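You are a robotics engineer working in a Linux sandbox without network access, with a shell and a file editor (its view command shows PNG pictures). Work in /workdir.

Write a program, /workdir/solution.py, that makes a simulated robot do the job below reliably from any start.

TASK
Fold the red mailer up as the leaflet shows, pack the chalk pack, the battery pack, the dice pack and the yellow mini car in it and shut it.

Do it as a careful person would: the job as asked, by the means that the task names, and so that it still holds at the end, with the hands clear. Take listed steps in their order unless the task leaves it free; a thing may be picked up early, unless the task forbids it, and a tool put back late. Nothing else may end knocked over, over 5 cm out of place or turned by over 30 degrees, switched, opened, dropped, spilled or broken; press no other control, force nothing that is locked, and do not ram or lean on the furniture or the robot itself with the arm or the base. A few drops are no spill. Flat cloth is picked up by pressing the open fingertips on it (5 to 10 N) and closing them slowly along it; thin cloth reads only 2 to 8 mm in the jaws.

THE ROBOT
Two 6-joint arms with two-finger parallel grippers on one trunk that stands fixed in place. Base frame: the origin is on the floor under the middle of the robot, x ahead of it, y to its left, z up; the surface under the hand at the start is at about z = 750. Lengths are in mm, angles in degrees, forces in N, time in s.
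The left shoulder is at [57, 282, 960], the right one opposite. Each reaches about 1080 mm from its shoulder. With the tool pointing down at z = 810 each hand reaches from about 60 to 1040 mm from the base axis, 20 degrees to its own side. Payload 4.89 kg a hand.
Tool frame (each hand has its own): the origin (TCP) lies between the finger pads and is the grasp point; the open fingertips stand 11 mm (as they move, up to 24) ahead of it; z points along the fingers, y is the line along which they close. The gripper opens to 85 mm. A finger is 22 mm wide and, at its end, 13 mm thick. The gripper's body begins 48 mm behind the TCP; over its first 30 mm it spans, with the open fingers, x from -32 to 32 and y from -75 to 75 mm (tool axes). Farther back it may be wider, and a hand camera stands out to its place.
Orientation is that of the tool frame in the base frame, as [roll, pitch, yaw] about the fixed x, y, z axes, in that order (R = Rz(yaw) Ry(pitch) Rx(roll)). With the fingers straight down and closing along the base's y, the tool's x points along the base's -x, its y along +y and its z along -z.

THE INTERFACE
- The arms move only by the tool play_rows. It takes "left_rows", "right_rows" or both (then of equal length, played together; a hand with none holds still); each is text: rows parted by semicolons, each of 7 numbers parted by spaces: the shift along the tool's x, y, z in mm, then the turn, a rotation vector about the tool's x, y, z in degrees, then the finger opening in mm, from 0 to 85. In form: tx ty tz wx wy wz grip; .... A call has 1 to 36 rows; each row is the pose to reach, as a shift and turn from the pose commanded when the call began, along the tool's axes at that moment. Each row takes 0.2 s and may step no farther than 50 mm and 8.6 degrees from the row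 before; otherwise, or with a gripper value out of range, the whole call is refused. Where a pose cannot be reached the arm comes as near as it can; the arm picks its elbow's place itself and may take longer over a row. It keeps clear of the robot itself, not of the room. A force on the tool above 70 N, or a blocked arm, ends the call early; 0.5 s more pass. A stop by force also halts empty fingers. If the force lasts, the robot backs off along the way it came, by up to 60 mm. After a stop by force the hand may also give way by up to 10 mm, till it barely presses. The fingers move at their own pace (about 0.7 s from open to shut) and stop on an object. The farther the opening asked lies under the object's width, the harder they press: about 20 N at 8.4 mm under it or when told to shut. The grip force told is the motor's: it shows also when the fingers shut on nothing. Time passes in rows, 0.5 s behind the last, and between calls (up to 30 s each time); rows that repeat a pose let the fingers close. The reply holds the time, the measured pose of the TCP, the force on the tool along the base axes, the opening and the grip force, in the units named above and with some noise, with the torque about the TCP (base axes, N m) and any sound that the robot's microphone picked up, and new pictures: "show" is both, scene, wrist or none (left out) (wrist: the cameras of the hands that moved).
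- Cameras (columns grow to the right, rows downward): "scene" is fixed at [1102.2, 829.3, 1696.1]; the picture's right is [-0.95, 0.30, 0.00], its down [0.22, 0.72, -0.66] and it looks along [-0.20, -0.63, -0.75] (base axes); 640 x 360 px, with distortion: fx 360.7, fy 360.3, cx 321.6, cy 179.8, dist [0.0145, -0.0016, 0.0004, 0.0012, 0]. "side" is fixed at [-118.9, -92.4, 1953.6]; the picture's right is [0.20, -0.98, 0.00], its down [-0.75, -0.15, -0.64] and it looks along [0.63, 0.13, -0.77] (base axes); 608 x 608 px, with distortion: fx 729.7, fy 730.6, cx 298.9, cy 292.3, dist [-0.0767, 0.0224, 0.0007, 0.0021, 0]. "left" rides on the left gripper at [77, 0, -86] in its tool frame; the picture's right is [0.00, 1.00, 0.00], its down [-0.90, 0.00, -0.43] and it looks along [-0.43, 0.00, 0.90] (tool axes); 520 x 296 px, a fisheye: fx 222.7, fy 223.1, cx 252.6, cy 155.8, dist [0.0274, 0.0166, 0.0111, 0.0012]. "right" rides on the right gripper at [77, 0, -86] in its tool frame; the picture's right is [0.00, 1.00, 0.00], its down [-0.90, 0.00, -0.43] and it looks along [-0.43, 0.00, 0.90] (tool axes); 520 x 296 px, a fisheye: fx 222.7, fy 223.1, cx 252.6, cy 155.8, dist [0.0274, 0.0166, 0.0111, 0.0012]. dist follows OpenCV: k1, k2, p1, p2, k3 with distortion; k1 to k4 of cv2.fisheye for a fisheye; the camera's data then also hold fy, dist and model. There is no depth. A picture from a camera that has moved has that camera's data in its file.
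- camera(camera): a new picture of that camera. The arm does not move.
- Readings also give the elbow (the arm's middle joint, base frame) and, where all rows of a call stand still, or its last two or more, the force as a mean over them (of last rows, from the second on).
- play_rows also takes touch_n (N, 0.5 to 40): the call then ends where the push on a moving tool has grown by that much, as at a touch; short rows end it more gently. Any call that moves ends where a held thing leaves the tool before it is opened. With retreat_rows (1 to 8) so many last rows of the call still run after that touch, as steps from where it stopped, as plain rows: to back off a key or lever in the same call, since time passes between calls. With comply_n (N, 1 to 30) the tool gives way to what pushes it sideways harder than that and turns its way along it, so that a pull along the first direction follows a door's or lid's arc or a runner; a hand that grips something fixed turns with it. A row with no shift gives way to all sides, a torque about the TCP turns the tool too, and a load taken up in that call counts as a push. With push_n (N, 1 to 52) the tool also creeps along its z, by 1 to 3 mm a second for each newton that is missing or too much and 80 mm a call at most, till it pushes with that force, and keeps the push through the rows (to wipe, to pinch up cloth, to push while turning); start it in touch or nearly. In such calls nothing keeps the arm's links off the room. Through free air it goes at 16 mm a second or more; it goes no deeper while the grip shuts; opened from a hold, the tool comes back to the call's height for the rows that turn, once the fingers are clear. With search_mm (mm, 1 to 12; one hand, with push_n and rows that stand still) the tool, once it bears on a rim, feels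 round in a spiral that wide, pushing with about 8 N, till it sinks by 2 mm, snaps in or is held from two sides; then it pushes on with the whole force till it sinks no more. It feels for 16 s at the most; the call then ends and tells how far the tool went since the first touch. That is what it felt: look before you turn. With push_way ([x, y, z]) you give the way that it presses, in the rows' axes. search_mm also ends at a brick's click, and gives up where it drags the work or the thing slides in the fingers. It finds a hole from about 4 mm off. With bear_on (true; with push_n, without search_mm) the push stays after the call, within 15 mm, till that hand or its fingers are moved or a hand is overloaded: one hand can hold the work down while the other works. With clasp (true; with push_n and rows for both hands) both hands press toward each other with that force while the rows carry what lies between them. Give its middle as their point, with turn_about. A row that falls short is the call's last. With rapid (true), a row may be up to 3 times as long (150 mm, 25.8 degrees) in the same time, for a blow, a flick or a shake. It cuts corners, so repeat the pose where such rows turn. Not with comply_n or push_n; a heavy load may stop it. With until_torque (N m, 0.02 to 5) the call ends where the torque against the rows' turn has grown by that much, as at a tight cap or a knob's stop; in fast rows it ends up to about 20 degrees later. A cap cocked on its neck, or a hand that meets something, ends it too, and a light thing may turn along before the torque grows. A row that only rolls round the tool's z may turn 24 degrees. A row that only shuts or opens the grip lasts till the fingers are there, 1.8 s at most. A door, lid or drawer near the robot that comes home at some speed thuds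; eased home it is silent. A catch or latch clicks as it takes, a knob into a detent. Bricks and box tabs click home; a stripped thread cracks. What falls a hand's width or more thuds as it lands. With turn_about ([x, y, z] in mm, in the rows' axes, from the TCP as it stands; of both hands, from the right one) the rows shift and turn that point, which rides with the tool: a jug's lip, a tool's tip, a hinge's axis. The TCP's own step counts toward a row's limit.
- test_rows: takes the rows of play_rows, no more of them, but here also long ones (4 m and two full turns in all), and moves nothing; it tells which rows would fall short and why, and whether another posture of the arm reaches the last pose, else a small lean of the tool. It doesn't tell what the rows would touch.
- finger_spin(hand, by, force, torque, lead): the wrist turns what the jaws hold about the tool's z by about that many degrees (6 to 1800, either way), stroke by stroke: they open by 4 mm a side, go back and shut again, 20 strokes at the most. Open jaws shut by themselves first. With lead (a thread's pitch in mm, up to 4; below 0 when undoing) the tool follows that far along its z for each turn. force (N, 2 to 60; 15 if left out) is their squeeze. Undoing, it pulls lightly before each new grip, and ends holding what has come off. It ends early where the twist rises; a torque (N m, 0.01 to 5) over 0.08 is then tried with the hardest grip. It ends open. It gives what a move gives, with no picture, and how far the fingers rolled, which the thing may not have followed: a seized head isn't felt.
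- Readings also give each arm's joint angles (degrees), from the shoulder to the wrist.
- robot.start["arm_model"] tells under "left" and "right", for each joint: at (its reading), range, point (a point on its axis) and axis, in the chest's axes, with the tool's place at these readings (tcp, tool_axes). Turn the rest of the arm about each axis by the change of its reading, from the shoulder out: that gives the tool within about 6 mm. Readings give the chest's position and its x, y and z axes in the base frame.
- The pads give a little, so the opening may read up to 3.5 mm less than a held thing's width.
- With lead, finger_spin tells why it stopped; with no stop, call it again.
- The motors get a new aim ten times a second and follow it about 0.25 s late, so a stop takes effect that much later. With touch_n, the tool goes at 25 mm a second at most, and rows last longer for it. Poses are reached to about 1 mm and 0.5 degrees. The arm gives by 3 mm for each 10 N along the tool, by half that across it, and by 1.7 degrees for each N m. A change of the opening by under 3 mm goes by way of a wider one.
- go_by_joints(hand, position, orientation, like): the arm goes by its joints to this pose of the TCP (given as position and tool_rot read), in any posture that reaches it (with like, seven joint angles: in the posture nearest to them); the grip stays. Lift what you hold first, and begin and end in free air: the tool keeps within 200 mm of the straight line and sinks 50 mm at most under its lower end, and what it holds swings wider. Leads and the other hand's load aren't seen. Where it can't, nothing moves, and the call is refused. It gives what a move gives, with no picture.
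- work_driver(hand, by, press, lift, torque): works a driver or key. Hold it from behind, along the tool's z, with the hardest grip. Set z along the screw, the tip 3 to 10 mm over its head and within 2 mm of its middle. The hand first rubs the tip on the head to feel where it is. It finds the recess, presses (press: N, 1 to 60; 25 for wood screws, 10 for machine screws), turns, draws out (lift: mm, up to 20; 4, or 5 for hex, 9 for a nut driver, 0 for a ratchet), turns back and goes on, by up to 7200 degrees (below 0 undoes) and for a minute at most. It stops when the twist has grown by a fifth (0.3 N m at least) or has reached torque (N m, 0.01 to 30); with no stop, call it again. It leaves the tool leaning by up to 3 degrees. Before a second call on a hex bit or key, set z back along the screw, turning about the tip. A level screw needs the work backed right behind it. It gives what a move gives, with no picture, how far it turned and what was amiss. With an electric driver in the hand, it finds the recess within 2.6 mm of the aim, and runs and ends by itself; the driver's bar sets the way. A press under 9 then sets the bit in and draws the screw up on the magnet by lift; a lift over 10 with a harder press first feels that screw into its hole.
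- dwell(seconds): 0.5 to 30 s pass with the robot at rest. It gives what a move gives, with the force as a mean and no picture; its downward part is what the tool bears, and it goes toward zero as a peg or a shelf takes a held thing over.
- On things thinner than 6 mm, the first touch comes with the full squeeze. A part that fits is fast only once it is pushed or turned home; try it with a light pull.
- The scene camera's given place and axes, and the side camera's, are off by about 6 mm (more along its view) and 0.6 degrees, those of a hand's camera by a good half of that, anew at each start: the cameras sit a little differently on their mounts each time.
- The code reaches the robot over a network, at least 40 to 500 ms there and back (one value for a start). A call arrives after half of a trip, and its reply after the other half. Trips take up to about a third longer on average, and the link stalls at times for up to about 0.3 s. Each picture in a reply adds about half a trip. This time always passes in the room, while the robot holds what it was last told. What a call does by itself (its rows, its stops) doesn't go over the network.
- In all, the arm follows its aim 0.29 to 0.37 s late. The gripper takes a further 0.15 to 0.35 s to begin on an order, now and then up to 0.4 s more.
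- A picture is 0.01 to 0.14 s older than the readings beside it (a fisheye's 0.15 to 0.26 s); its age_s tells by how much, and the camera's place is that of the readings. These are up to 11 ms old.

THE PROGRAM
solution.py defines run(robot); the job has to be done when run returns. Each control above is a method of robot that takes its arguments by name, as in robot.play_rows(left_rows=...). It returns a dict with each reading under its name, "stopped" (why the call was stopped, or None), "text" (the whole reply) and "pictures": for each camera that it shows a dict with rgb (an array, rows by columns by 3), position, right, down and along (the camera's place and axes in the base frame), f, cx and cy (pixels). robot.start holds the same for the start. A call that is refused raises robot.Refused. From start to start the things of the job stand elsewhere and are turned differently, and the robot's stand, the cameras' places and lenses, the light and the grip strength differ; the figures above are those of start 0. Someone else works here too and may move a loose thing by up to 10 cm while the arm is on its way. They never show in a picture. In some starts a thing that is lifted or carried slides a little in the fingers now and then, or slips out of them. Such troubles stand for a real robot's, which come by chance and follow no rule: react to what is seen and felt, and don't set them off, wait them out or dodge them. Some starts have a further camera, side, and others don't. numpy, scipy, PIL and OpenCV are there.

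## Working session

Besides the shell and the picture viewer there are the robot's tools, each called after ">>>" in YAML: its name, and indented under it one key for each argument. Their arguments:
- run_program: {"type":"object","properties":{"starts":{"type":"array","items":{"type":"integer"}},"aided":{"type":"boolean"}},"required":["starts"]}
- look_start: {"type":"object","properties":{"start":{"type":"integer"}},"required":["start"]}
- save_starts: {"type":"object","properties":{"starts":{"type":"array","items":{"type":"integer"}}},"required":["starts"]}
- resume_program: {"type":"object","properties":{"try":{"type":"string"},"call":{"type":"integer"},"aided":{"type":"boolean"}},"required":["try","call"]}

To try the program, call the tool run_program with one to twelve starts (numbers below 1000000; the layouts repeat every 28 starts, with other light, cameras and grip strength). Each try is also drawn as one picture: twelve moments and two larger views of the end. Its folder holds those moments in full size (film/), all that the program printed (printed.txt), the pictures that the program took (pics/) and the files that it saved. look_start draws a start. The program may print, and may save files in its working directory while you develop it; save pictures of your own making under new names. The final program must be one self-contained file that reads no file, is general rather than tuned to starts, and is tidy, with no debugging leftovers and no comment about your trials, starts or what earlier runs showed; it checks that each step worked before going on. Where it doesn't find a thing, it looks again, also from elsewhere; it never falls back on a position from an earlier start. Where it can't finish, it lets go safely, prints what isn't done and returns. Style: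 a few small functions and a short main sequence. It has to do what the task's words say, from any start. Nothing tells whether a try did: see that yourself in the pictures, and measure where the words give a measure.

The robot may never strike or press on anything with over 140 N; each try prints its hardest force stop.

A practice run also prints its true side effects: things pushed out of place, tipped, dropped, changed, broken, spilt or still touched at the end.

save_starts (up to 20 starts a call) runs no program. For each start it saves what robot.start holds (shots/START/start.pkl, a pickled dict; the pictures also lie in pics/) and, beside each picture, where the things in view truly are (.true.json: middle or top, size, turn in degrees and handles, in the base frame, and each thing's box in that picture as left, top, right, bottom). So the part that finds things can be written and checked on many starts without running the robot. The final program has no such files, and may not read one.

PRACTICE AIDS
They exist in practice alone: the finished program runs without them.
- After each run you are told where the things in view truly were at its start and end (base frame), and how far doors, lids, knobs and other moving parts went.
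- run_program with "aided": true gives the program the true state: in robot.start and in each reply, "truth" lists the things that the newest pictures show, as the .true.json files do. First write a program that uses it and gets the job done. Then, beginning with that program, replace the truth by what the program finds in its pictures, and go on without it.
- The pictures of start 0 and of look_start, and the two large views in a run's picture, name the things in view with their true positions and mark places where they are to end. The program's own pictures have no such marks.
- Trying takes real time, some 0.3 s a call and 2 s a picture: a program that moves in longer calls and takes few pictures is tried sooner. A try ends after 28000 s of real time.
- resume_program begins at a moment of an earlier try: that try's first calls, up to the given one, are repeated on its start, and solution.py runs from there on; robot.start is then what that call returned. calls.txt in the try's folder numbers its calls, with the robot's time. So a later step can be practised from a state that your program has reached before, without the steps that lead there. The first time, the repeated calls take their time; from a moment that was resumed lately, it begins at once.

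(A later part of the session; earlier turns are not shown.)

>>> run_program:
  starts: [28,29,31,36,51,35]
  aided: true

```text
start 28: the program ran to its end; ended at 2496 s after 1262 calls; force stops 4, the hardest at 78 N; side effects: none; picture: runs/051_start28/film.png
truly, at the start (base frame, mm): red mailer middle [789.0, 228.0, 751.0], turned -135.0 degrees; chalk pack middle [490.0, -146.0, 767.0], turned -36.0 degrees; red mailer inside top [792.0, 226.0, 753.0], turned -135.0 degrees; battery pack middle [528.0, -88.0, 767.0], turned -30.0 degrees; dice pack middle [566.0, -29.0, 768.0], turned -23.0 degrees; yellow mini car middle [452.0, -205.0, 769.0], turned -39.0 degrees; red mailer front wall middle [728.0, 289.0, 751.0], turned to -0.0 degrees (shut 90.0, open 0.0); red mailer left front ear middle [817.0, 376.0, 751.0], turned to -0.0 degrees (shut 90.0, open 0.0); red mailer right front ear middle [641.0, 200.0, 751.0], turned to -0.0 degrees (shut 90.0, open 0.0); red mailer left outer wall middle [883.0, 322.0, 751.0], turned to -0.0 degrees (shut 90.0, open 0.0); red mailer left wall top middle [906.0, 346.0, 751.0], turned to 0.0 degrees (shut 90.0, open 0.0); red mailer right outer wall middle [695.0, 134.0, 751.0], turned to -0.0 degrees (shut 90.0, open 0.0); red mailer left inner wall middle [929.0, 368.0, 751.0], turned to 0.0 degrees (shut 90.0, open 0.0); goods board middle [509.0, -117.0, 754.0], turned -33.0 degrees; red mailer back wall middle [850.0, 167.0, 751.0], turned to -0.0 degrees (shut 90.0, open 0.0); red mailer right wall top middle [671.0, 111.0, 751.0], turned to 0.0 degrees (shut 90.0, open 0.0)
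truly, at the end (base frame, mm): red mailer middle [868.0, -120.0, 752.0], turned 85.0 degrees; chalk pack middle [856.0, -178.0, 762.0], turned 175.0 degrees; red mailer inside top [864.0, -120.0, 753.0], turned 85.0 degrees; battery pack middle [862.0, -146.0, 762.0], turned 175.0 degrees; yellow mini car middle [864.0, -79.0, 764.0], turned 175.0 degrees; red mailer tuck flap middle [849.0, -119.0, 920.0], turned to 84.1 degrees (shut 90.0, open 0.0); red mailer right lid wing middle [847.0, -27.0, 864.0], turned to 93.1 degrees (shut 90.0, open 0.0); red mailer left lid wing middle [830.0, -217.0, 864.0], turned to 69.6 degrees (shut 90.0, open 0.0); red mailer lid middle [818.0, -116.0, 865.0], turned to 4.5 degrees (shut 90.0, open 0.0); red mailer right wall top middle [876.0, -20.0, 810.0], turned to 94.9 degrees (shut 90.0, open 0.0); red mailer left wall top middle [860.0, -220.0, 810.0], turned to 95.0 degrees (shut 90.0, open 0.0); red mailer back wall middle [812.0, -116.0, 781.0], turned to 91.2 degrees (shut 90.0, open 0.0); red mailer right outer wall middle [876.0, -17.0, 781.0], turned to 89.6 degrees (shut 90.0, open 0.0); red mailer left outer wall middle [859.0, -223.0, 781.0], turned to 89.6 degrees (shut 90.0, open 0.0); goods board middle [509.0, -117.0, 754.0], turned -33.0 degrees; red mailer front wall middle [924.0, -125.0, 781.0], turned to 90.1 degrees (shut 90.0, open 0.0)
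truly, parts that move: red mailer front wall turns from 90 (shut) to 0 (open) degrees: -0 at the start, -0 to 157.2 on the way, 90.1 at the end; red mailer left front ear turns from 90 (shut) to 0 (open) degrees: -0 at the start, -66.3 to 153 on the way, 89.5 at the end; red mailer right front ear turns from 90 (shut) to 0 (open) degrees: -0 at the start, -66.3 to 153.1 on the way, 89.5 at the end; red mailer left outer wall turns from 90 (shut) to 0 (open) degrees: -0 at the start, -0.1 to 89.9 on the way, 89.6 at the end; red mailer left wall top turns from 90 (shut) to 0 (open) degrees: 0 at the start, 0 to 98.3 on the way, 95 at the end; red mailer right outer wall turns from 90 (shut) to 0 (open) degrees: -0 at the start, -0 to 90.4 on the way, 89.6 at the end; red mailer left inner wall turns from 90 (shut) to 0 (open) degrees: 0 at the start, 0 to 105.5 on the way, 84.3 at the end; red mailer back wall turns from 90 (shut) to 0 (open) degrees: -0 at the start, -0 to 158.9 on the way, 91.2 at the end
fold the front wall: something is in the way of the holding hand
fold the left lid wing: the mailer has moved
fold the left lid wing: the mailer has moved
fold the left lid wing: the mailer has moved
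fold the left lid wing: the mailer has moved
fold the left lid wing: the mailer has moved
fold the left lid wing: the mailer has moved
crease the tuck flap: the mailer has moved
crease the tuck flap: the mailer has moved
pack the battery pack: something is in the way of the battery pack
pack the battery pack: the mailer has moved
pack the yellow mini car: the fingers missed the yellow mini car
shut the lid: the right arm was stopped: stopped in row 7 (right hand): the force on the tool passed its limit at 75 N (the readings are from after the stop); the commanded pose is now the measured one
shut the lid: the right arm was stopped: stopped in row 6 (right hand): the force on the tool passed its limit at 75 N (the readings are from after the stop); the commanded pose is now the measured one
shut the lid: the right arm was stopped: stopped in row 3 (right hand): the force on the tool passed its limit at 78 N (the readings are from after the stop); the commanded pose is now the measured one
shut the lid: the right arm was stopped: stopped in row 6 (right hand): the force on the tool passed its limit at 75 N (the readings are from after the stop); the commanded pose is now the measured one
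shut the lid: the mailer has moved
CRASH

start 29: the program ran to its end; ended at 1435 s after 702 calls; force stops 1, the hardest at 70 N; side effects: none; picture: runs/051_start29/film.png
truly, at the start (base frame, mm): red mailer middle [664.0, 185.0, 751.0], turned -135.0 degrees; chalk pack middle [592.0, -312.0, 767.0], turned -14.0 degrees; red mailer inside top [667.0, 182.0, 753.0], turned -135.0 degrees; battery pack middle [605.0, -243.0, 767.0], turned -7.0 degrees; dice pack middle [618.0, -174.0, 768.0], turned -1.0 degrees; yellow mini car middle [579.0, -380.0, 769.0], turned -17.0 degrees; red mailer right outer wall middle [570.0, 91.0, 751.0], turned to -0.0 degrees (shut 90.0, open 0.0); goods board middle [599.0, -277.0, 754.0], turned -11.0 degrees; red mailer right front ear middle [516.0, 156.0, 751.0], turned to -0.0 degrees (shut 90.0, open 0.0); red mailer right wall top middle [547.0, 67.0, 751.0], turned to 0.0 degrees (shut 90.0, open 0.0); red mailer front wall middle [604.0, 245.0, 751.0], turned to -0.0 degrees (shut 90.0, open 0.0); red mailer right back ear middle [636.0, 37.0, 751.0], turned to 0.0 degrees (shut 90.0, open 0.0); red mailer right inner wall middle [524.0, 45.0, 751.0], turned to 0.0 degrees (shut 90.0, open 0.0); red mailer back wall middle [725.0, 124.0, 751.0], turned to -0.0 degrees (shut 90.0, open 0.0); red mailer right lid wing middle [705.0, -17.0, 751.0], turned to 0.0 degrees (shut 90.0, open 0.0); red mailer lid middle [785.0, 64.0, 751.0], turned to -0.0 degrees (shut 90.0, open 0.0)
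truly, at the end (base frame, mm): red mailer middle [645.0, 85.0, 751.0], turned 57.0 degrees; chalk pack middle [592.0, -312.0, 767.0], turned -14.0 degrees; red mailer inside top [642.0, 87.0, 753.0], turned 57.0 degrees; battery pack middle [605.0, -243.0, 767.0], turned -7.0 degrees; dice pack middle [618.0, -174.0, 768.0], turned -1.0 degrees; yellow mini car middle [579.0, -380.0, 769.0], turned -17.0 degrees; red mailer tuck flap middle [529.0, 160.0, 922.0], turned to 1.0 degrees (shut 90.0, open 0.0); red mailer left lid wing middle [504.0, 41.0, 856.0], turned to 0.0 degrees (shut 90.0, open 0.0); red mailer lid middle [567.0, 136.0, 855.0], turned to -29.1 degrees (shut 90.0, open 0.0); red mailer right lid wing middle [630.0, 201.0, 868.0], turned to 97.0 degrees (shut 90.0, open 0.0); red mailer left wall top middle [590.0, 1.0, 811.0], turned to 87.3 degrees (shut 90.0, open 0.0); red mailer left back ear middle [561.0, 19.0, 782.0], turned to 89.4 degrees (shut 90.0, open 0.0); red mailer left outer wall middle [588.0, -2.0, 781.0], turned to 89.5 degrees (shut 90.0, open 0.0); red mailer left inner wall middle [592.0, 4.0, 782.0], turned to 92.0 degrees (shut 90.0, open 0.0); red mailer left front ear middle [618.0, -18.0, 781.0], turned to 89.5 degrees (shut 90.0, open 0.0); red mailer back wall middle [595.0, 117.0, 781.0], turned to 84.5 degrees (shut 90.0, open 0.0)
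truly, parts that move: red mailer right outer wall turns from 90 (shut) to 0 (open) degrees: -0 at the start, -0 to 90 on the way, 89.5 at the end; red mailer right front ear turns from 90 (shut) to 0 (open) degrees: -0 at the start, -68.3 to 153.2 on the way, 89.5 at the end; red mailer right wall top turns from 90 (shut) to 0 (open) degrees: 0 at the start, -0.1 to 95.1 on the way, 92.6 at the end; red mailer front wall turns from 90 (shut) to 0 (open) degrees: -0 at the start, -0 to 157.8 on the way, 86.5 at the end; red mailer right back ear turns from 90 (shut) to 0 (open) degrees: 0 at the start, -70.8 to 144.9 on the way, 89.4 at the end; red mailer right inner wall turns from 90 (shut) to 0 (open) degrees: 0 at the start, -0.1 to 108.6 on the way, 86.7 at the end; red mailer back wall turns from 90 (shut) to 0 (open) degrees: -0 at the start, -0 to 158.6 on the way, 84.5 at the end; red mailer right lid wing turns from 90 (shut) to 0 (open) degrees: 0 at the start, -8.3 to 163.3 on the way, 97 at the end
raise the front wall: the left arm was stopped: stopped in row 2 (right hand): the force on the tool passed its limit at 70 N (the readings are from after the stop); the commanded pose is now the measured one
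fold the front wall: something is in the way of the holding hand
fold the left lid wing: the mailer has moved
fold the left lid wing: the mailer has moved
fold the left lid wing: the mailer has moved
fold the left lid wing: the mailer has moved
fold the left lid wing: the mailer has moved
fold the left lid wing: the mailer has moved
fold the left lid wing: the mailer has moved
fold the left lid wing: the mailer has moved
fold the left lid wing: the mailer has moved
Giving up, as it has failed too often.  Not done: fold the left lid wing; crease the tuck flap; pack the chalk pack; pack the battery pack; pack the dice pack; pack the yellow mini car; shut the lid.

start 31: the program ran to its end; ended at 1410 s after 701 calls; force stops 2, the hardest at 76 N; side effects: none; picture: runs/051_start31/film.png
truly, at the start (base frame, mm): red mailer middle [756.0, 66.0, 751.0], turned -38.0 degrees; chalk pack middle [625.0, -232.0, 767.0], turned 17.0 degrees; red mailer inside top [758.0, 69.0, 753.0], turned -38.0 degrees; battery pack middle [601.0, -166.0, 767.0], turned 23.0 degrees; dice pack middle [578.0, -101.0, 768.0], turned 29.0 degrees; yellow mini car middle [649.0, -298.0, 769.0], turned 14.0 degrees; red mailer left front ear middle [605.0, 77.0, 751.0], turned to -0.0 degrees (shut 90.0, open 0.0); red mailer left inner wall middle [600.0, 189.0, 751.0], turned to 0.0 degrees (shut 90.0, open 0.0); red mailer left wall top middle [625.0, 169.0, 751.0], turned to 0.0 degrees (shut 90.0, open 0.0); red mailer left outer wall middle [651.0, 148.0, 751.0], turned to -0.0 degrees (shut 90.0, open 0.0); goods board middle [613.0, -199.0, 754.0], turned 20.0 degrees; red mailer front wall middle [702.0, -1.0, 751.0], turned to 0.0 degrees (shut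 90.0, open 0.0); red mailer left back ear middle [710.0, 210.0, 751.0], turned to 0.0 degrees (shut 90.0, open 0.0); red mailer back wall middle [809.0, 133.0, 751.0], turned to -0.0 degrees (shut 90.0, open 0.0); red mailer left lid wing middle [773.0, 271.0, 751.0], turned to 0.0 degrees (shut 90.0, open 0.0)
truly, at the end (base frame, mm): red mailer middle [608.0, 97.0, 751.0], turned 57.0 degrees; chalk pack middle [625.0, -232.0, 767.0], turned 17.0 degrees; red mailer inside top [605.0, 100.0, 753.0], turned 57.0 degrees; battery pack middle [601.0, -166.0, 767.0], turned 23.0 degrees; dice pack middle [578.0, -101.0, 768.0], turned 29.0 degrees; yellow mini car middle [649.0, -298.0, 769.0], turned 14.0 degrees; red mailer tuck flap middle [523.0, 152.0, 939.0], turned to -0.6 degrees (shut 90.0, open 0.0); red mailer left lid wing middle [483.0, 42.0, 863.0], turned to -0.8 degrees (shut 90.0, open 0.0); red mailer lid middle [545.0, 138.0, 863.0], turned to -17.9 degrees (shut 90.0, open 0.0); red mailer right lid wing middle [606.0, 234.0, 863.0], turned to 0.0 degrees (shut 90.0, open 0.0); red mailer left wall top middle [554.0, 13.0, 811.0], turned to 84.5 degrees (shut 90.0, open 0.0); red mailer left back ear middle [527.0, 30.0, 780.0], turned to 89.5 degrees (shut 90.0, open 0.0); red mailer left outer wall middle [552.0, 10.0, 781.0], turned to 89.5 degrees (shut 90.0, open 0.0); red mailer left inner wall middle [556.0, 16.0, 782.0], turned to 94.7 degrees (shut 90.0, open 0.0); red mailer left front ear middle [582.0, -5.0, 781.0], turned to 89.5 degrees (shut 90.0, open 0.0); red mailer back wall middle [560.0, 128.0, 781.0], turned to 89.3 degrees (shut 90.0, open 0.0)
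truly, parts that move: red mailer left front ear turns from 90 (shut) to 0 (open) degrees: -0 at the start, -68.3 to 150.6 on the way, 89.5 at the end; red mailer left inner wall turns from 90 (shut) to 0 (open) degrees: 0 at the start, 0 to 109.6 on the way, 94.7 at the end; red mailer left wall top turns from 90 (shut) to 0 (open) degrees: 0 at the start, 0 to 89.1 on the way, 84.5 at the end; red mailer left outer wall turns from 90 (shut) to 0 (open) degrees: -0 at the start, -0 to 89.9 on the way, 89.5 at the end; red mailer front wall turns from 90 (shut) to 0 (open) degrees: 0 at the start, 0 to 157.8 on the way, 85.6 at the end; red mailer left back ear turns from 90 (shut) to 0 (open) degrees: 0 at the start, -73.8 to 147.8 on the way, 89.5 at the end; red mailer back wall turns from 90 (shut) to 0 (open) degrees: -0 at the start, -0.1 to 159.5 on the way, 89.3 at the end; red mailer left lid wing turns from 90 (shut) to 0 (open) degrees: 0 at the start, -3.3 to 10 on the way, -0.8 at the end
fold the front wall: something is in the way of the holding hand
roll the right side wall: the left arm was stopped: stopped in row 15 (left hand): the force on the tool passed its limit at 76 N (the readings are from after the stop); the commanded pose is now the measured one
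roll the right side wall: the left arm was stopped: stopped in row 15 (left hand): the force on the tool passed its limit at 74 N (the readings are from after the stop); the commanded pose is now the measured one
Giving up, as it has failed too often.  Not done: roll the right side wall; fold the right lid wing; fold the left lid wing; crease the tuck flap; pack the chalk pack; pack the battery pack; pack the dice pack; pack the yellow mini car; shut the lid.

start 36: the program ran to its end; ended at 1602 s after 658 calls; force stops 0; side effects: none; picture: runs/051_start36/film.png
truly, at the start (base frame, mm): red mailer middle [667.0, 158.0, 751.0], turned -141.0 degrees; chalk pack middle [483.0, -198.0, 767.0], turned 48.0 degrees; red mailer inside top [669.0, 155.0, 753.0], turned -141.0 degrees; battery pack middle [429.0, -154.0, 767.0], turned 55.0 degrees; dice pack middle [374.0, -111.0, 768.0], turned 61.0 degrees; yellow mini car middle [538.0, -241.0, 769.0], turned 46.0 degrees; goods board middle [456.0, -176.0, 754.0], turned 52.0 degrees; red mailer right front ear middle [517.0, 145.0, 751.0], turned to -0.0 degrees (shut 90.0, open 0.0); red mailer right outer wall middle [564.0, 74.0, 751.0], turned to -0.0 degrees (shut 90.0, open 0.0); red mailer right wall top middle [538.0, 53.0, 751.0], turned to 0.0 degrees (shut 90.0, open 0.0); red mailer front wall middle [613.0, 225.0, 751.0], turned to 0.0 degrees (shut 90.0, open 0.0); red mailer right lid wing middle [687.0, -46.0, 751.0], turned to 0.0 degrees (shut 90.0, open 0.0); red mailer right inner wall middle [513.0, 33.0, 751.0], turned to 0.0 degrees (shut 90.0, open 0.0); red mailer right back ear middle [624.0, 14.0, 751.0], turned to 0.0 degrees (shut 90.0, open 0.0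); red mailer back wall middle [721.0, 91.0, 751.0], turned to -0.0 degrees (shut 90.0, open 0.0); red mailer left front ear middle [710.0, 303.0, 751.0], turned to -0.0 degrees (shut 90.0, open 0.0)
truly, at the end (base frame, mm): red mailer middle [667.0, 90.0, 751.0], turned 55.0 degrees; chalk pack middle [483.0, -198.0, 767.0], turned 48.0 degrees; red mailer inside top [664.0, 92.0, 753.0], turned 55.0 degrees; battery pack middle [429.0, -154.0, 767.0], turned 55.0 degrees; dice pack middle [374.0, -111.0, 768.0], turned 61.0 degrees; yellow mini car middle [538.0, -241.0, 769.0], turned 46.0 degrees; red mailer tuck flap middle [564.0, 161.0, 931.0], turned to 0.6 degrees (shut 90.0, open 0.0); red mailer left lid wing middle [530.0, 47.0, 860.0], turned to -0.0 degrees (shut 90.0, open 0.0); red mailer lid middle [595.0, 140.0, 859.0], turned to -21.7 degrees (shut 90.0, open 0.0); red mailer right lid wing middle [661.0, 203.0, 870.0], turned to 97.0 degrees (shut 90.0, open 0.0); red mailer left wall top middle [610.0, 7.0, 811.0], turned to 89.1 degrees (shut 90.0, open 0.0); red mailer left back ear middle [582.0, 27.0, 782.0], turned to 89.4 degrees (shut 90.0, open 0.0); red mailer left outer wall middle [609.0, 5.0, 781.0], turned to 89.5 degrees (shut 90.0, open 0.0); red mailer left inner wall middle [613.0, 10.0, 782.0], turned to 90.2 degrees (shut 90.0, open 0.0); red mailer left front ear middle [637.0, -11.0, 781.0], turned to 89.5 degrees (shut 90.0, open 0.0); red mailer back wall middle [618.0, 124.0, 781.0], turned to 84.0 degrees (shut 90.0, open 0.0)
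truly, parts that move: red mailer right front ear turns from 90 (shut) to 0 (open) degrees: -0 at the start, -74 to 154.6 on the way, 89.5 at the end; red mailer right outer wall turns from 90 (shut) to 0 (open) degrees: -0 at the start, -0 to 89.9 on the way, 89.5 at the end; red mailer right wall top turns from 90 (shut) to 0 (open) degrees: 0 at the start, 0 to 98.4 on the way, 88.9 at the end; red mailer front wall turns from 90 (shut) to 0 (open) degrees: 0 at the start, 0 to 159.6 on the way, 87.9 at the end; red mailer right lid wing turns from 90 (shut) to 0 (open) degrees: 0 at the start, -4 to 163 on the way, 97 at the end; red mailer right inner wall turns from 90 (shut) to 0 (open) degrees: 0 at the start, 0 to 108.8 on the way, 90.4 at the end; red mailer right back ear turns from 90 (shut) to 0 (open) degrees: 0 at the start, -68 to 147.3 on the way, 89.4 at the end; red mailer back wall turns from 90 (shut) to 0 (open) degrees: -0 at the start, -0 to 157.7 on the way, 84 at the end
fold the front wall: something is in the way of the holding hand
fold the left lid wing: the mailer has moved
fold the left lid wing: the mailer has moved
fold the left lid wing: the mailer has moved
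fold the left lid wing: the mailer has moved
fold the left lid wing: the mailer has moved
fold the left lid wing: the mailer has moved
fold the left lid wing: the mailer has moved
fold the left lid wing: the mailer has moved
fold the left lid wing: the mailer has moved
Giving up, as it has failed too often.  Not done: fold the left lid wing; crease the tuck flap; pack the chalk pack; pack the battery pack; pack the dice pack; pack the yellow mini car; shut the lid.

start 51: the program ran to its end; ended at 1617 s after 719 calls; force stops 1, the hardest at 70 N; side effects: order chalks on the floor; order chalks was dropped, not set down; picture: runs/051_start51/film.png
truly, at the start (base frame, mm): red mailer middle [760.0, 352.0, 751.0], turned -149.0 degrees; chalk pack middle [403.0, 24.0, 767.0], turned -63.0 degrees; red mailer inside top [762.0, 348.0, 753.0], turned -149.0 degrees; battery pack middle [464.0, 60.0, 767.0], turned -56.0 degrees; dice pack middle [524.0, 95.0, 768.0], turned -50.0 degrees; yellow mini car middle [343.0, -11.0, 769.0], turned -66.0 degrees; red mailer right front ear middle [610.0, 360.0, 751.0], turned to -0.0 degrees (shut 90.0, open 0.0); red mailer front wall middle [716.0, 425.0, 751.0], turned to 0.0 degrees (shut 90.0, open 0.0); red mailer right outer wall middle [646.0, 283.0, 751.0], turned to -0.0 degrees (shut 90.0, open 0.0); goods board middle [433.0, 42.0, 754.0], turned -60.0 degrees; red mailer right wall top middle [618.0, 267.0, 751.0], turned to 0.0 degrees (shut 90.0, open 0.0); red mailer right inner wall middle [590.0, 250.0, 751.0], turned to 0.0 degrees (shut 90.0, open 0.0); red mailer left front ear middle [824.0, 488.0, 751.0], turned to -0.0 degrees (shut 90.0, open 0.0); red mailer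 right back ear middle [696.0, 215.0, 751.0], turned to 0.0 degrees (shut 90.0, open 0.0); red mailer right lid wing middle [750.0, 146.0, 751.0], turned to 0.0 degrees (shut 90.0, open 0.0); red mailer left outer wall middle [874.0, 420.0, 751.0], turned to -0.0 degrees (shut 90.0, open 0.0)
truly, at the end (base frame, mm): red mailer middle [800.0, 256.0, 751.0], turned 70.0 degrees; chalk pack middle [697.0, 311.0, 8.0], turned 38.0 degrees; red mailer inside top [796.0, 257.0, 753.0], turned 70.0 degrees; battery pack middle [464.0, 60.0, 767.0], turned -56.0 degrees; dice pack middle [524.0, 95.0, 768.0], turned -50.0 degrees; yellow mini car middle [343.0, -11.0, 769.0], turned -66.0 degrees; red mailer left lid wing middle [707.0, 191.0, 870.0], turned to 85.4 degrees (shut 90.0, open 0.0); red mailer left wall top middle [765.0, 162.0, 810.0], turned to 91.5 degrees (shut 90.0, open 0.0); red mailer tuck flap middle [714.0, 288.0, 932.0], turned to 58.5 degrees (shut 90.0, open 0.0); red mailer left front ear middle [796.0, 151.0, 781.0], turned to 89.5 degrees (shut 90.0, open 0.0); red mailer left outer wall middle [764.0, 159.0, 781.0], turned to 89.5 degrees (shut 90.0, open 0.0); red mailer left inner wall middle [767.0, 166.0, 781.0], turned to 87.8 degrees (shut 90.0, open 0.0); red mailer lid middle [721.0, 285.0, 860.0], turned to -19.1 degrees (shut 90.0, open 0.0); red mailer left back ear middle [733.0, 174.0, 782.0], turned to 89.4 degrees (shut 90.0, open 0.0); red mailer front wall middle [854.0, 236.0, 781.0], turned to 87.1 degrees (shut 90.0, open 0.0); red mailer back wall middle [745.0, 277.0, 781.0], turned to 84.9 degrees (shut 90.0, open 0.0)
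truly, parts that move: red mailer right front ear turns from 90 (shut) to 0 (open) degrees: -0 at the start, -69.2 to 155.8 on the way, 89.5 at the end; red mailer front wall turns from 90 (shut) to 0 (open) degrees: 0 at the start, 0 to 158.1 on the way, 87.1 at the end; red mailer right outer wall turns from 90 (shut) to 0 (open) degrees: -0 at the start, -0.1 to 90.4 on the way, 89.5 at the end; red mailer right wall top turns from 90 (shut) to 0 (open) degrees: 0 at the start, 0 to 98.5 on the way, 91.2 at the end; red mailer right inner wall turns from 90 (shut) to 0 (open) degrees: 0 at the start, 0 to 109.3 on the way, 88.2 at the end; red mailer left front ear turns from 90 (shut) to 0 (open) degrees: -0 at the start, -69.2 to 154.5 on the way, 89.5 at the end; red mailer right back ear turns from 90 (shut) to 0 (open) degrees: 0 at the start, -38.8 to 145.4 on the way, 89.4 at the end; red mailer right lid wing turns from 90 (shut) to 0 (open) degrees: 0 at the start, 0 to 162.7 on the way, 96.6 at the end
fold the left lid wing: the mailer has moved
fold the left lid wing: the mailer has moved
fold the left lid wing: the mailer has moved
fold the left lid wing: the mailer has moved
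fold the left lid wing: the right arm was stopped: stopped in row 5 (left hand): the force on the tool passed its limit at 70 N (the readings are from after the stop); the commanded pose is now the measured one
crease the tuck flap: the mailer has moved
pack the chalk pack: the left hand fell short
Giving up, as the chalk pack is not to be found.  Not done: pack the chalk pack; pack the battery pack; pack the dice pack; pack the yellow mini car; shut the lid.

start 35: the program ran to its end; ended at 1479 s after 732 calls; force stops 1, the hardest at 70 N; side effects: none; picture: runs/051_start35/film.png
truly, at the start (base frame, mm): red mailer middle [758.0, 291.0, 751.0], turned -118.0 degrees; chalk pack middle [596.0, -158.0, 767.0], turned -9.0 degrees; red mailer inside top [762.0, 289.0, 753.0], turned -118.0 degrees; battery pack middle [603.0, -88.0, 767.0], turned -3.0 degrees; dice pack middle [611.0, -19.0, 768.0], turned 3.0 degrees; yellow mini car middle [588.0, -228.0, 769.0], turned -12.0 degrees; goods board middle [600.0, -123.0, 754.0], turned -6.0 degrees; red mailer front wall middle [682.0, 330.0, 751.0], turned to 0.0 degrees (shut 90.0, open 0.0); red mailer right front ear middle [625.0, 219.0, 751.0], turned to -0.0 degrees (shut 90.0, open 0.0); red mailer right outer wall middle [696.0, 173.0, 751.0], turned to -0.0 degrees (shut 90.0, open 0.0); red mailer left front ear middle [741.0, 441.0, 751.0], turned to -0.0 degrees (shut 90.0, open 0.0); red mailer right wall top middle [681.0, 144.0, 751.0], turned to 0.0 degrees (shut 90.0, open 0.0); red mailer left outer wall middle [820.0, 408.0, 751.0], turned to -0.0 degrees (shut 90.0, open 0.0); red mailer back wall middle [834.0, 251.0, 751.0], turned to -0.0 degrees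 (shut 90.0, open 0.0); red mailer right inner wall middle [666.0, 115.0, 751.0], turned to 0.0 degrees (shut 90.0, open 0.0); red mailer right back ear middle [775.0, 141.0, 751.0], turned to 0.0 degrees (shut 90.0, open 0.0)
truly, at the end (base frame, mm): red mailer middle [612.0, 203.0, 751.0], turned 54.0 degrees; chalk pack middle [596.0, -158.0, 767.0], turned -9.0 degrees; red mailer inside top [609.0, 206.0, 753.0], turned 54.0 degrees; battery pack middle [603.0, -88.0, 767.0], turned -3.0 degrees; dice pack middle [611.0, -19.0, 768.0], turned 3.0 degrees; yellow mini car middle [588.0, -228.0, 769.0], turned -12.0 degrees; red mailer tuck flap middle [501.0, 285.0, 923.0], turned to -1.3 degrees (shut 90.0, open 0.0); red mailer left lid wing middle [470.0, 167.0, 857.0], turned to 0.0 degrees (shut 90.0, open 0.0); red mailer lid middle [537.0, 258.0, 856.0], turned to -27.8 degrees (shut 90.0, open 0.0); red mailer right lid wing middle [605.0, 321.0, 869.0], turned to 93.2 degrees (shut 90.0, open 0.0); red mailer left wall top middle [553.0, 123.0, 810.0], turned to 91.6 degrees (shut 90.0, open 0.0); red mailer left outer wall middle [551.0, 120.0, 781.0], turned to 89.5 degrees (shut 90.0, open 0.0); red mailer left back ear middle [525.0, 143.0, 782.0], turned to 89.4 degrees (shut 90.0, open 0.0); red mailer left inner wall middle [555.0, 126.0, 781.0], turned to 87.7 degrees (shut 90.0, open 0.0); red mailer left front ear middle [580.0, 103.0, 782.0], turned to 89.4 degrees (shut 90.0, open 0.0); red mailer back wall middle [564.0, 239.0, 781.0], turned to 84.5 degrees (shut 90.0, open 0.0)
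truly, parts that move: red mailer front wall turns from 90 (shut) to 0 (open) degrees: 0 at the start, 0 to 158 on the way, 85 at the end; red mailer right front ear turns from 90 (shut) to 0 (open) degrees: -0 at the start, -68.9 to 152.9 on the way, 89.4 at the end; red mailer right outer wall turns from 90 (shut) to 0 (open) degrees: -0 at the start, -0.1 to 90 on the way, 89.5 at the end; red mailer left front ear turns from 90 (shut) to 0 (open) degrees: -0 at the start, -68.9 to 150.1 on the way, 89.4 at the end; red mailer right wall top turns from 90 (shut) to 0 (open) degrees: 0 at the start, -0.1 to 94.9 on the way, 91.8 at the end; red mailer left outer wall turns from 90 (shut) to 0 (open) degrees: -0 at the start, -0 to 90.2 on the way, 89.5 at the end; red mailer back wall turns from 90 (shut) to 0 (open) degrees: -0 at the start, -0 to 158.7 on the way, 84.5 at the end; red mailer right inner wall turns from 90 (shut) to 0 (open) degrees: 0 at the start, -0.1 to 109 on the way, 87.5 at the end
raise the front wall: the left arm was stopped: stopped in row 2 (right hand): the force on the tool passed its limit at 70 N (the readings are from after the stop); the commanded pose is now the measured one
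fold the left lid wing: the mailer has moved
fold the left lid wing: the mailer has moved
fold the left lid wing: the mailer has moved
fold the left lid wing: the mailer has moved
fold the left lid wing: the mailer has moved
fold the left lid wing: the mailer has moved
fold the left lid wing: the mailer has moved
fold the left lid wing: the mailer has moved
fold the left lid wing: the mailer has moved
Giving up, as it has failed too often.  Not done: fold the left lid wing; crease the tuck flap; pack the chalk pack; pack the battery pack; pack the dice pack; pack the yellow mini car; shut the lid.
```

```bash
cd /workdir; cat /tmp/p1.txt; cut -c1-210 runs/051_start36/log.txt | head -75
```

```text
11 [354. 506. -97.] edge 137 ->[494. 506. -97.] 0l35 + ->[494. 446.  33.] 1l31 2l33 ->[334. 506.  73.] 3l40 ->[634. 346. -77.] 4l21 5l26 6r20 ->[354. 386. -97.] 7r32 !8 no clear way for the left hand !8 no clear way for the left hand !8 no clear way for the left hand !8 no clear way for the left hand !8 no clear way for the left hand !8 no clear way for the left hand !8 no clear way for the left hand !8 no clear way for the left hand FAIL cpu 97 sim 804 mem 153
12 [431. 515.  48.] edge 227 ->[451. 535.  48.] 0l32 ->[431. 575.   8.] 1l34 ->[351. 495.  88.] 2l40 !3 no clear way for the left hand !3 no clear way for the left hand !3 no clear way for the left hand ->[351. 375.  88.] !3 no clear way for the left hand !3 no clear way for the left hand !3 no clear way for the left hand ->[391. 355.  78.] FAIL cpu 71 sim 423 mem 153
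13 [ 818.  261. -141.] edge 145 0l40 ->[698. 161. -61.] 1l17 2l23 ->[ 858.  321. -111.] 3r40 ->[798. 161. -91.] 4l40 5l36 6r33 ->[ 698.  141. -261.] 7l32 8r34 9l33 10r40 11r40 12r40 13l40 ->[ 678.  141. -241.] 14l36 cpu 56 sim 931 mem 153
RAISE THE FRONT WALL way 32 left c27 t68
 attempt #7 c32 [ 668. 158. -141.] sh0.98 1s ERR [ 0.6 -0. 0.2] TRUE 
 nip #8 c41 [ 668. 158. -141.] sh0.90 1s ERR [ 0.5 -0.6 0.1] TRUE 
 scoop #9 c52 [ 669. 158. -141.] sh0.75 1s ERR [-0.3 0.9 0.5] TRUE fw=14
 survey #10 c65 [ 669. 157. -142.] sh0.98 3s fw=47 ERR [0.2 0.9 0.3] TRUE fw=48
FOLD THE BACK WALL way 3 right c65 t153
 attempt #11 c70 [ 669. 156. -142.] sh0.98 1s ERR [0.5 0.5 0.2] TRUE 
 nip #12 c78 [ 670. 156. -142.] sh0.88 1s ERR [0.8 0.1 0.1] TRUE 
 scoop #13 c90 [ 670. 157. -142.] sh0.65 1s ERR [ 0.7 -0.4 0.7] TRUE l=8
 fold_back #14 c99 [ 670. 157. -142.] sh0.79 3s bw=19 l=10 ERR [ 1.1 -0.2 0.5] TRUE bw=18 l=10
 survey #15 c113 [ 670. 157. -143.] sh0.90 2s bw=92 l=-15 rbe=-40 lbe=-39 ERR [ 0.8 -0.8 0.3] TRUE bw=93 l=-16 rbe=-38 lbe=-38
FOLD THE FRONT WALL way 8 left c113 t266
 attempt #16 c118 [ 670. 158. -143.] sh0.94 1s ERR [ 0.7 -0.4 0.2] TRUE 
  TROUBLE something is in the way of the holding hand c121
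 survey #17 c127 [ 673. 157. -145.] sh0.92 2s fw=47 ERR [ 0.2 -0.3 -0.6] TRUE fw=48
FOLD THE FRONT WALL way 6 left c127 t296
 attempt #18 c132 [ 673. 157. -145.] sh0.94 0s ERR [ 0.1 -0.1 -0.6] TRUE 
 fold_front #19 c140 [ 673. 157. -145.] sh0.88 0s ERR [ 0.3 -0.7 -0.6] TRUE 
 survey #20 c153 [ 675. 155. -146.] sh0.94 2s fw=94 rfe=-40 lfe=-39 ERR [ 1. -0.9 0.2] TRUE fw=95 rfe=-42 lfe=-42
FOLD THE RIGHT EARS way 1 right c153 t367
 attempt #21 c158 [ 675. 155. -146.] sh0.87 1s ERR [ 0.8 -0.9 0.3] TRUE 
 fold_ears #22 c167 [ 675. 155. -146.] sh0.78 0s ERR [-0.3 -0.6 0.2] TRUE 
 fold_ears #23 c176 [ 676. 155. -146.] sh0.84 1s ERR [-0.9 0.1 -0.6] TRUE fw=87 rfe=91
 survey #24 c189 [ 677. 155. -145.] sh0.94 2s rfe=88 rbe=88 fw=86 bw=84 ERR [-0.1 -0.9 -0.5] TRUE fw=87 bw=85 rfe=91 rbe=86
MOVE c189 t452
 slide #25 c194 [ 678. 155. -145.] sh0.91 0s ERR [ 0.6 -0.9 -0.4] TRUE 
  to [ 696.9  155.1 -295.5]
 survey #26 c207 [ 697. 155. -295.] sh0.95 0s ERR [ 1.1 -0.8 -0.5] TRUE 
FOLD THE LEFT EARS way 1 right c207 t510
 attempt #27 c212 [ 697. 155. -295.] sh0.94 0s ERR [ 1.2 -0.7 -0.5] TRUE 
 fold_ears #28 c220 [ 698. 155. -295.] sh0.87 0s ERR [ 0.5 -1. 0.5] TRUE 
 fold_ears #29 c229 [ 698. 155. -296.] sh0.88 0s ERR [-0.4 -1. 0.3] TRUE lfe=91
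 survey #30 c241 [ 698. 155. -296.] sh0.95 2s lfe=88 lbe=89 fw=88 bw=85 ERR [ 0.1 -0.5 0.3] TRUE fw=88 bw=86 lfe=91 lbe=85
ROLL THE LEFT SIDE WALL way 1 right c241 t590
 attempt #31 c246 [ 698. 156. -296.] sh0.95 1s ERR [ 0.4 -0.3 0.3] TRUE 
 nip #32 c254 [ 699. 155. -296.] sh0.92 1s ERR [ 0.5 -0.6 0.2] TRUE 
 scoop #33 c265 [ 699. 156. -296.] sh0.88 1s ERR [-0.9 -1.3 -0. ] TRUE liw=8
 roll_side #34 c273 [ 700. 156. -296.] sh0.82 2s low=47 liw=10 ERR [-0.6 -0.8 -0. ] TRUE low=46 liw=9
 roll_side #35 c278 [ 701. 156. -296.] sh0.76 0s ERR [-0.3 -0.8 -0.2] TRUE 
   heard: click, click
 survey #36 c297 [ 701. 157. -296.] sh0.93 2s low=86 lwt=92 liw=88 ERR [ 0.4 -0.5 -0.2] TRUE low=90 lwt=90 liw=90
ROLL THE RIGHT SIDE WALL way 0 left c297 t706
 attempt #37 c302 [ 702. 157. -296.] sh0.92 1s ERR [ 0.8 -0.3 -0.1] TRUE 
 nip #38 c311 [ 702. 158. -296.] sh0.86 0s ERR [ 0.1 0.6 -0.1] TRUE 
 scoop #39 c322 [ 703. 158. -296.] sh0.87 0s ERR [ 0.6 0.3 -0.1] TRUE riw=8
 roll_side #40 c330 [ 703. 159. -296.] sh0.68 2s row=48 riw=9 ERR [ 0.2 0.7 -0.1] TRUE row=46 riw=9
 roll_side #41 c335 [ 703. 159. -296.] sh0.74 1s ERR [0.5 1. 0.1] TRUE 
   heard: click, click
 survey #42 c354 [ 703. 158. -296.] sh0.92 2s row=88 rwt=93 riw=88 ERR [1.4 0.8 0.1] TRUE row=90 rwt=89 riw=90
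FOLD THE RIGHT LID WING way 0 left c354 t828
 attempt #43 c359 [ 703. 157. -296.] sh0.92 0s ERR [ 0.9 0.1 -0.1] TRUE 
 fold_wing #44 c367 [ 702. 156. -296.] sh0.77 1s ERR [ 0.5 -1.9 -0.1] TRUE 
 survey #45 c381 [ 702. 157. -296.] sh0.91 2s rlw=94 l=-19 ERR [ 2. -1.5 -0.3] TRUE l=-19 rlw=97
FOLD THE LEFT LID WING way 1 right c381 t899
 attempt #46 c387 [ 701. 157. -296.] sh0.87 1s ERR [ 1. -0.7 -0.5] TRUE 
 fold_wing #47 c395 [ 715. 145. -299.] sh0.71 1s ERR [ 0.5 -0.9 0.4] TRUE l=-42
  TROUBLE the mailer has moved c398
 survey #48 c406 [ 714. 145. -299.] sh0.92 2s l=-21 ERR [ 0.8 -0.8 0.2] TRUE l=-22
FOLD THE LEFT LID WING way 1 right c406 t958
 attempt #49 c412 [ 713. 146. -299.] sh0.90 0s ERR [ 0.1 -0.4 0.1] TRUE 
 fold_wing #50 c420 [ 725. 133. -301.] sh0.79 0s ERR [ 1.3 -0.3 0.1] TRUE l=-40
  TROUBLE the mailer has moved c423
 survey #51 c432 [ 725. 133. -301.] sh0.93 2s l=-21 ERR [ 1. -0.5 -0.1] TRUE l=-22
FOLD THE LEFT LID WING way 1 right c432 t1020
 attempt #52 c438 [ 725. 133. -301.] sh0.89 0s ERR [ 0.6 -0.3 -0.2] TRUE 
 fold_wing #53 c446 [ 738. 123. -302.] sh0.79 0s ERR [ 0.5 -0.3 0.1] TRUE l=-39
  TROUBLE the mailer has moved c449
 survey #54 c456 [ 738. 123. -302.] sh0.93 2s l=-21 ERR [ 0.2 -0.3 -0.1] TRUE l=-22
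MOVE c456 t1078
 slide #55 c462 [ 738. 123. -302.] sh0.90 0s ERR [-0.2 -0.3 -0.3] TRUE 
  to [ 698.2  162.7 -302.1]
 survey #56 c474 [ 698. 162. -302.] sh0.93 2s l=-21 ERR [-0.5 -0.1 -0.4] TRUE l=-21
FOLD THE LEFT LID WING way 1 right c474 t1130
 attempt #57 c480 [ 698. 162. -303.] sh0.89 0s ERR [-0.7 -0.3 -0.5] TRUE 
 fold_wing #58 c488 [ 716. 159. -300.] sh0.77 0s ERR [ 1.3 -0.6 -0. ] TRUE 
```

```bash
cd /workdir; T(){ awk -v a=$2 -v b=$3 '$1>=a&&$1<=b' runs/051_start$1/trace.txt | grep -v shoot | cut -c1-${4:-200}; }; T 36 354 398; echo; T 36 113 123 260
```

```text
355 838 attempt:1584 L [ 20.1 204.5 326.6] F[-0.1 -0.6 -0.7] g83.1 *R [-18.1 -25.3 129.1] F[-0.4 0.2 0.4] g0.0 
360 848 attempt:1587 L [ 20.5 204.5 326.6] F[ 0.3 -0.3 -0.7] g83.1 *R [-16.8 -13. 10.6] F[ 0.8 -0.2 1.6] g0.0 
361 849 attempt:1588 L [ 20.4 204.4 326.6] F[-0.4 0.1 -0.1] g83.1 *R [-17.1 -12.9 10.3] F[1.5 1. 1.7] g0.0 
362 852 attempt:1589 L [ 19.7 205. 327.6] F[-0.2 -0.2 -0.3] g83.1 *R [-16.9 -13.3 6.4] F[-11.7 2.1 40.8] g0.0 
363 857 fold_wing:1422 *L [186.3 136.4 111.9] F[ 0.2 0.8 -0.4] g38.5 R [-16.6 -13.4 6.5] F[-11.2 1.3 40.3] g0.0 
368 862 fold_wing:1424 *L [151.8 128.1 89.9] F[ 0.1 0.4 -0.2] g38.5 R [-15.1 -13.4 6.5] F[-10.2 1.5 39.4] g0.0 
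369 868 fold_wing:1425 *L [ 65.4 78. 112. ] F[ 3.7 3.4 -0.6] g37.1 R [-14.9 -13.5 6.4] F[-7.8 0.3 39. ] g0.0 
370 870 fold_wing:1426 *L [ 64.6 83.7 108.7] F[1.4 6.5 0.6] g14.6 R [-14.8 -13.6 6.4] F[-7.8 -1.1 38.8] g0.0 
371 879 fold_wing:1427 L [ 65. 83.4 108.7] F[ 1.1 6.2 -0.1] g14.5 R [-14.8 -14.1 6.3] F[-6.5 -0.8 38.5] g0.0 
372 882 fold_wing:1428 *L [131.7 77.7 112.1] F[-0.3 -0.3 -0.5] g37.7 R [-14.4 -14.3 6.5] F[-6.2 0.5 39. ] g0.0 
373 884 fold_wing:1429 *L [175.4 90.6 139.2] F[-0.7 0. -0.2] g37.7 R [-14. -14.2 6.6] F[-6.7 -1.3 38.1] g0.0 
374 885 attempt:1595 L [176.2 90. 138.4] F[ 1.2 -0.2 0.5] g37.7 *R [-16.8 -10.5 14.2] F[ 0.2 -0.4 -0.5] g0.0 
375 887 attempt:1596 L [176.1 90. 138.4] F[-0.2 -0.2 0.3] g37.7 *R [-18.5 -26.5 130.4] F[ 0.4 -0.3 0.5] g0.0 
376 893 go_to_first:1015 *L [ 19.8 205.7 324.5] F[-0.1 -0.2 0.1] g85.1 R [-18.7 -26.7 130.4] F[-0.5 -0.6 0.8] g0.0 
377 898 go_to_first:1015 L [ 19.6 205.8 324.7] F[ 0.4 -0.5 -0.1] g85.1 *R [-173.5 61.5 325.5] F[ 0.6 0.1 -0.3] g85.0 
382 911 attempt:1584 *L [ 18.7 22.1 212.4] F[ 0.7 0.1 -0.2] g22.8 R [-173.7 60.1 325.4] F[-0.1 -0.8 -0.7] g85.0 
383 914 attempt:1584 *L [ 18.6 -25.2 130.2] F[-0.6 0.4 0.1] g0.0 R [-173.7 60.1 325.5] F[-0.2 0.6 -0.1] g85.0 
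388 924 attempt:1587 *L [ 18.6 -13.9 13.3] F[-0.6 -0.8 5.3] g0.0 R [-174.2 58.4 325.5] F[ 0.1 0.3 -0.5] g85.0 the left forearm leant on something, up to 5 N
389 925 attempt:1588 *L [ 18.6 -13.9 13.3] F[0.1 0.5 5.3] g0.0 R [-174.3 58.4 325.5] F[ 1.1 0.8 -0.6] g85.0 
390 928 attempt:1589 *L [ 18.6 -14.8 6.3] F[-0.8 -7.9 38. ] g0.0 R [-174.8 59. 325.8] F[ 0.4 -0.5 -0.1] g85.0 the left forearm leant on something, up to 5 N
391 932 fold_wing:1422 L [ 18.7 -14.7 6.4] F[-0.9 -6.3 39.1] g0.0 *R [-185.2 135.6 113.5] F[-0.2 -0.7 -0.2] g38.4 the left forearm leant on something, up to 6 N
396 939 back_out:508 L [23.4 3.7 6.4] F[-0.2 -6.7 38.9] g0.0 *R [-236.6 167.5 199.7] F[-0.5 0.3 0.8] g38.4 the left forearm leant on something, up to 6 N
397 940 attempt:1595 *L [22.8 8.2 15.1] F[ 0.3 -0.1 -0.1] g0.0 R [-236. 166.5 199.3] F[ 0. 0. -0.4] g38.4 the left forearm leant on something, up to 8 N
398 942 attempt:1596 *L [ 18.2 -26.5 130.6] F[-0.7 -0.2 0.4] g0.0 R [-235.6 166.8 199.2] F[-0.3 -0.5 -0.5] g38.4 

114 275 attempt:1584 L [ 55.1 -136.9 323.7] F[-0.2 0.8 -0.2] g85.2 *R [ 50.2 21.4 139.5] F[ 0.2 -1.2 0.1] g0.0 
119 284 attempt:1587 L [ 55.6 -136.3 323.7] F[-0.3 0.3 0. ] g85.2 *R [50.5 23.7 58.4] F[-0.3 1.3 5.5] g0.0 
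120 286 attempt:1595 L [ 55.5 -136.3 323.7] F[ 0.6 0. -0.8] g85.2 *R [50.4 24.1 74.4] F[ 0.5 -1.1 0. ] g0.0 
121 287 attempt:1596 L [ 55.5 -136.3 323.7] F[ 0.1 0.1 -0.5] g85.2 *R [ 51.6 21.2 141.4] F[-1.2 0.1 -0.5] g0.0 
122 290 go_to_first:1015 *L [ 55.8 -138.5 325.8] F[0.1 0. 0. ] g85.2 R [ 51.5 21.1 141.7] F[-0.4 -0.7 0.9] g0.0 
123 295 go_to_first:1015 L [ 55.8 -138.5 325.7] F[-0.6 -0.3 -0.6] g85.2 *R [171.5 73.1 325.4] F[-0.7 0.1 -0.3] g85.4 
```

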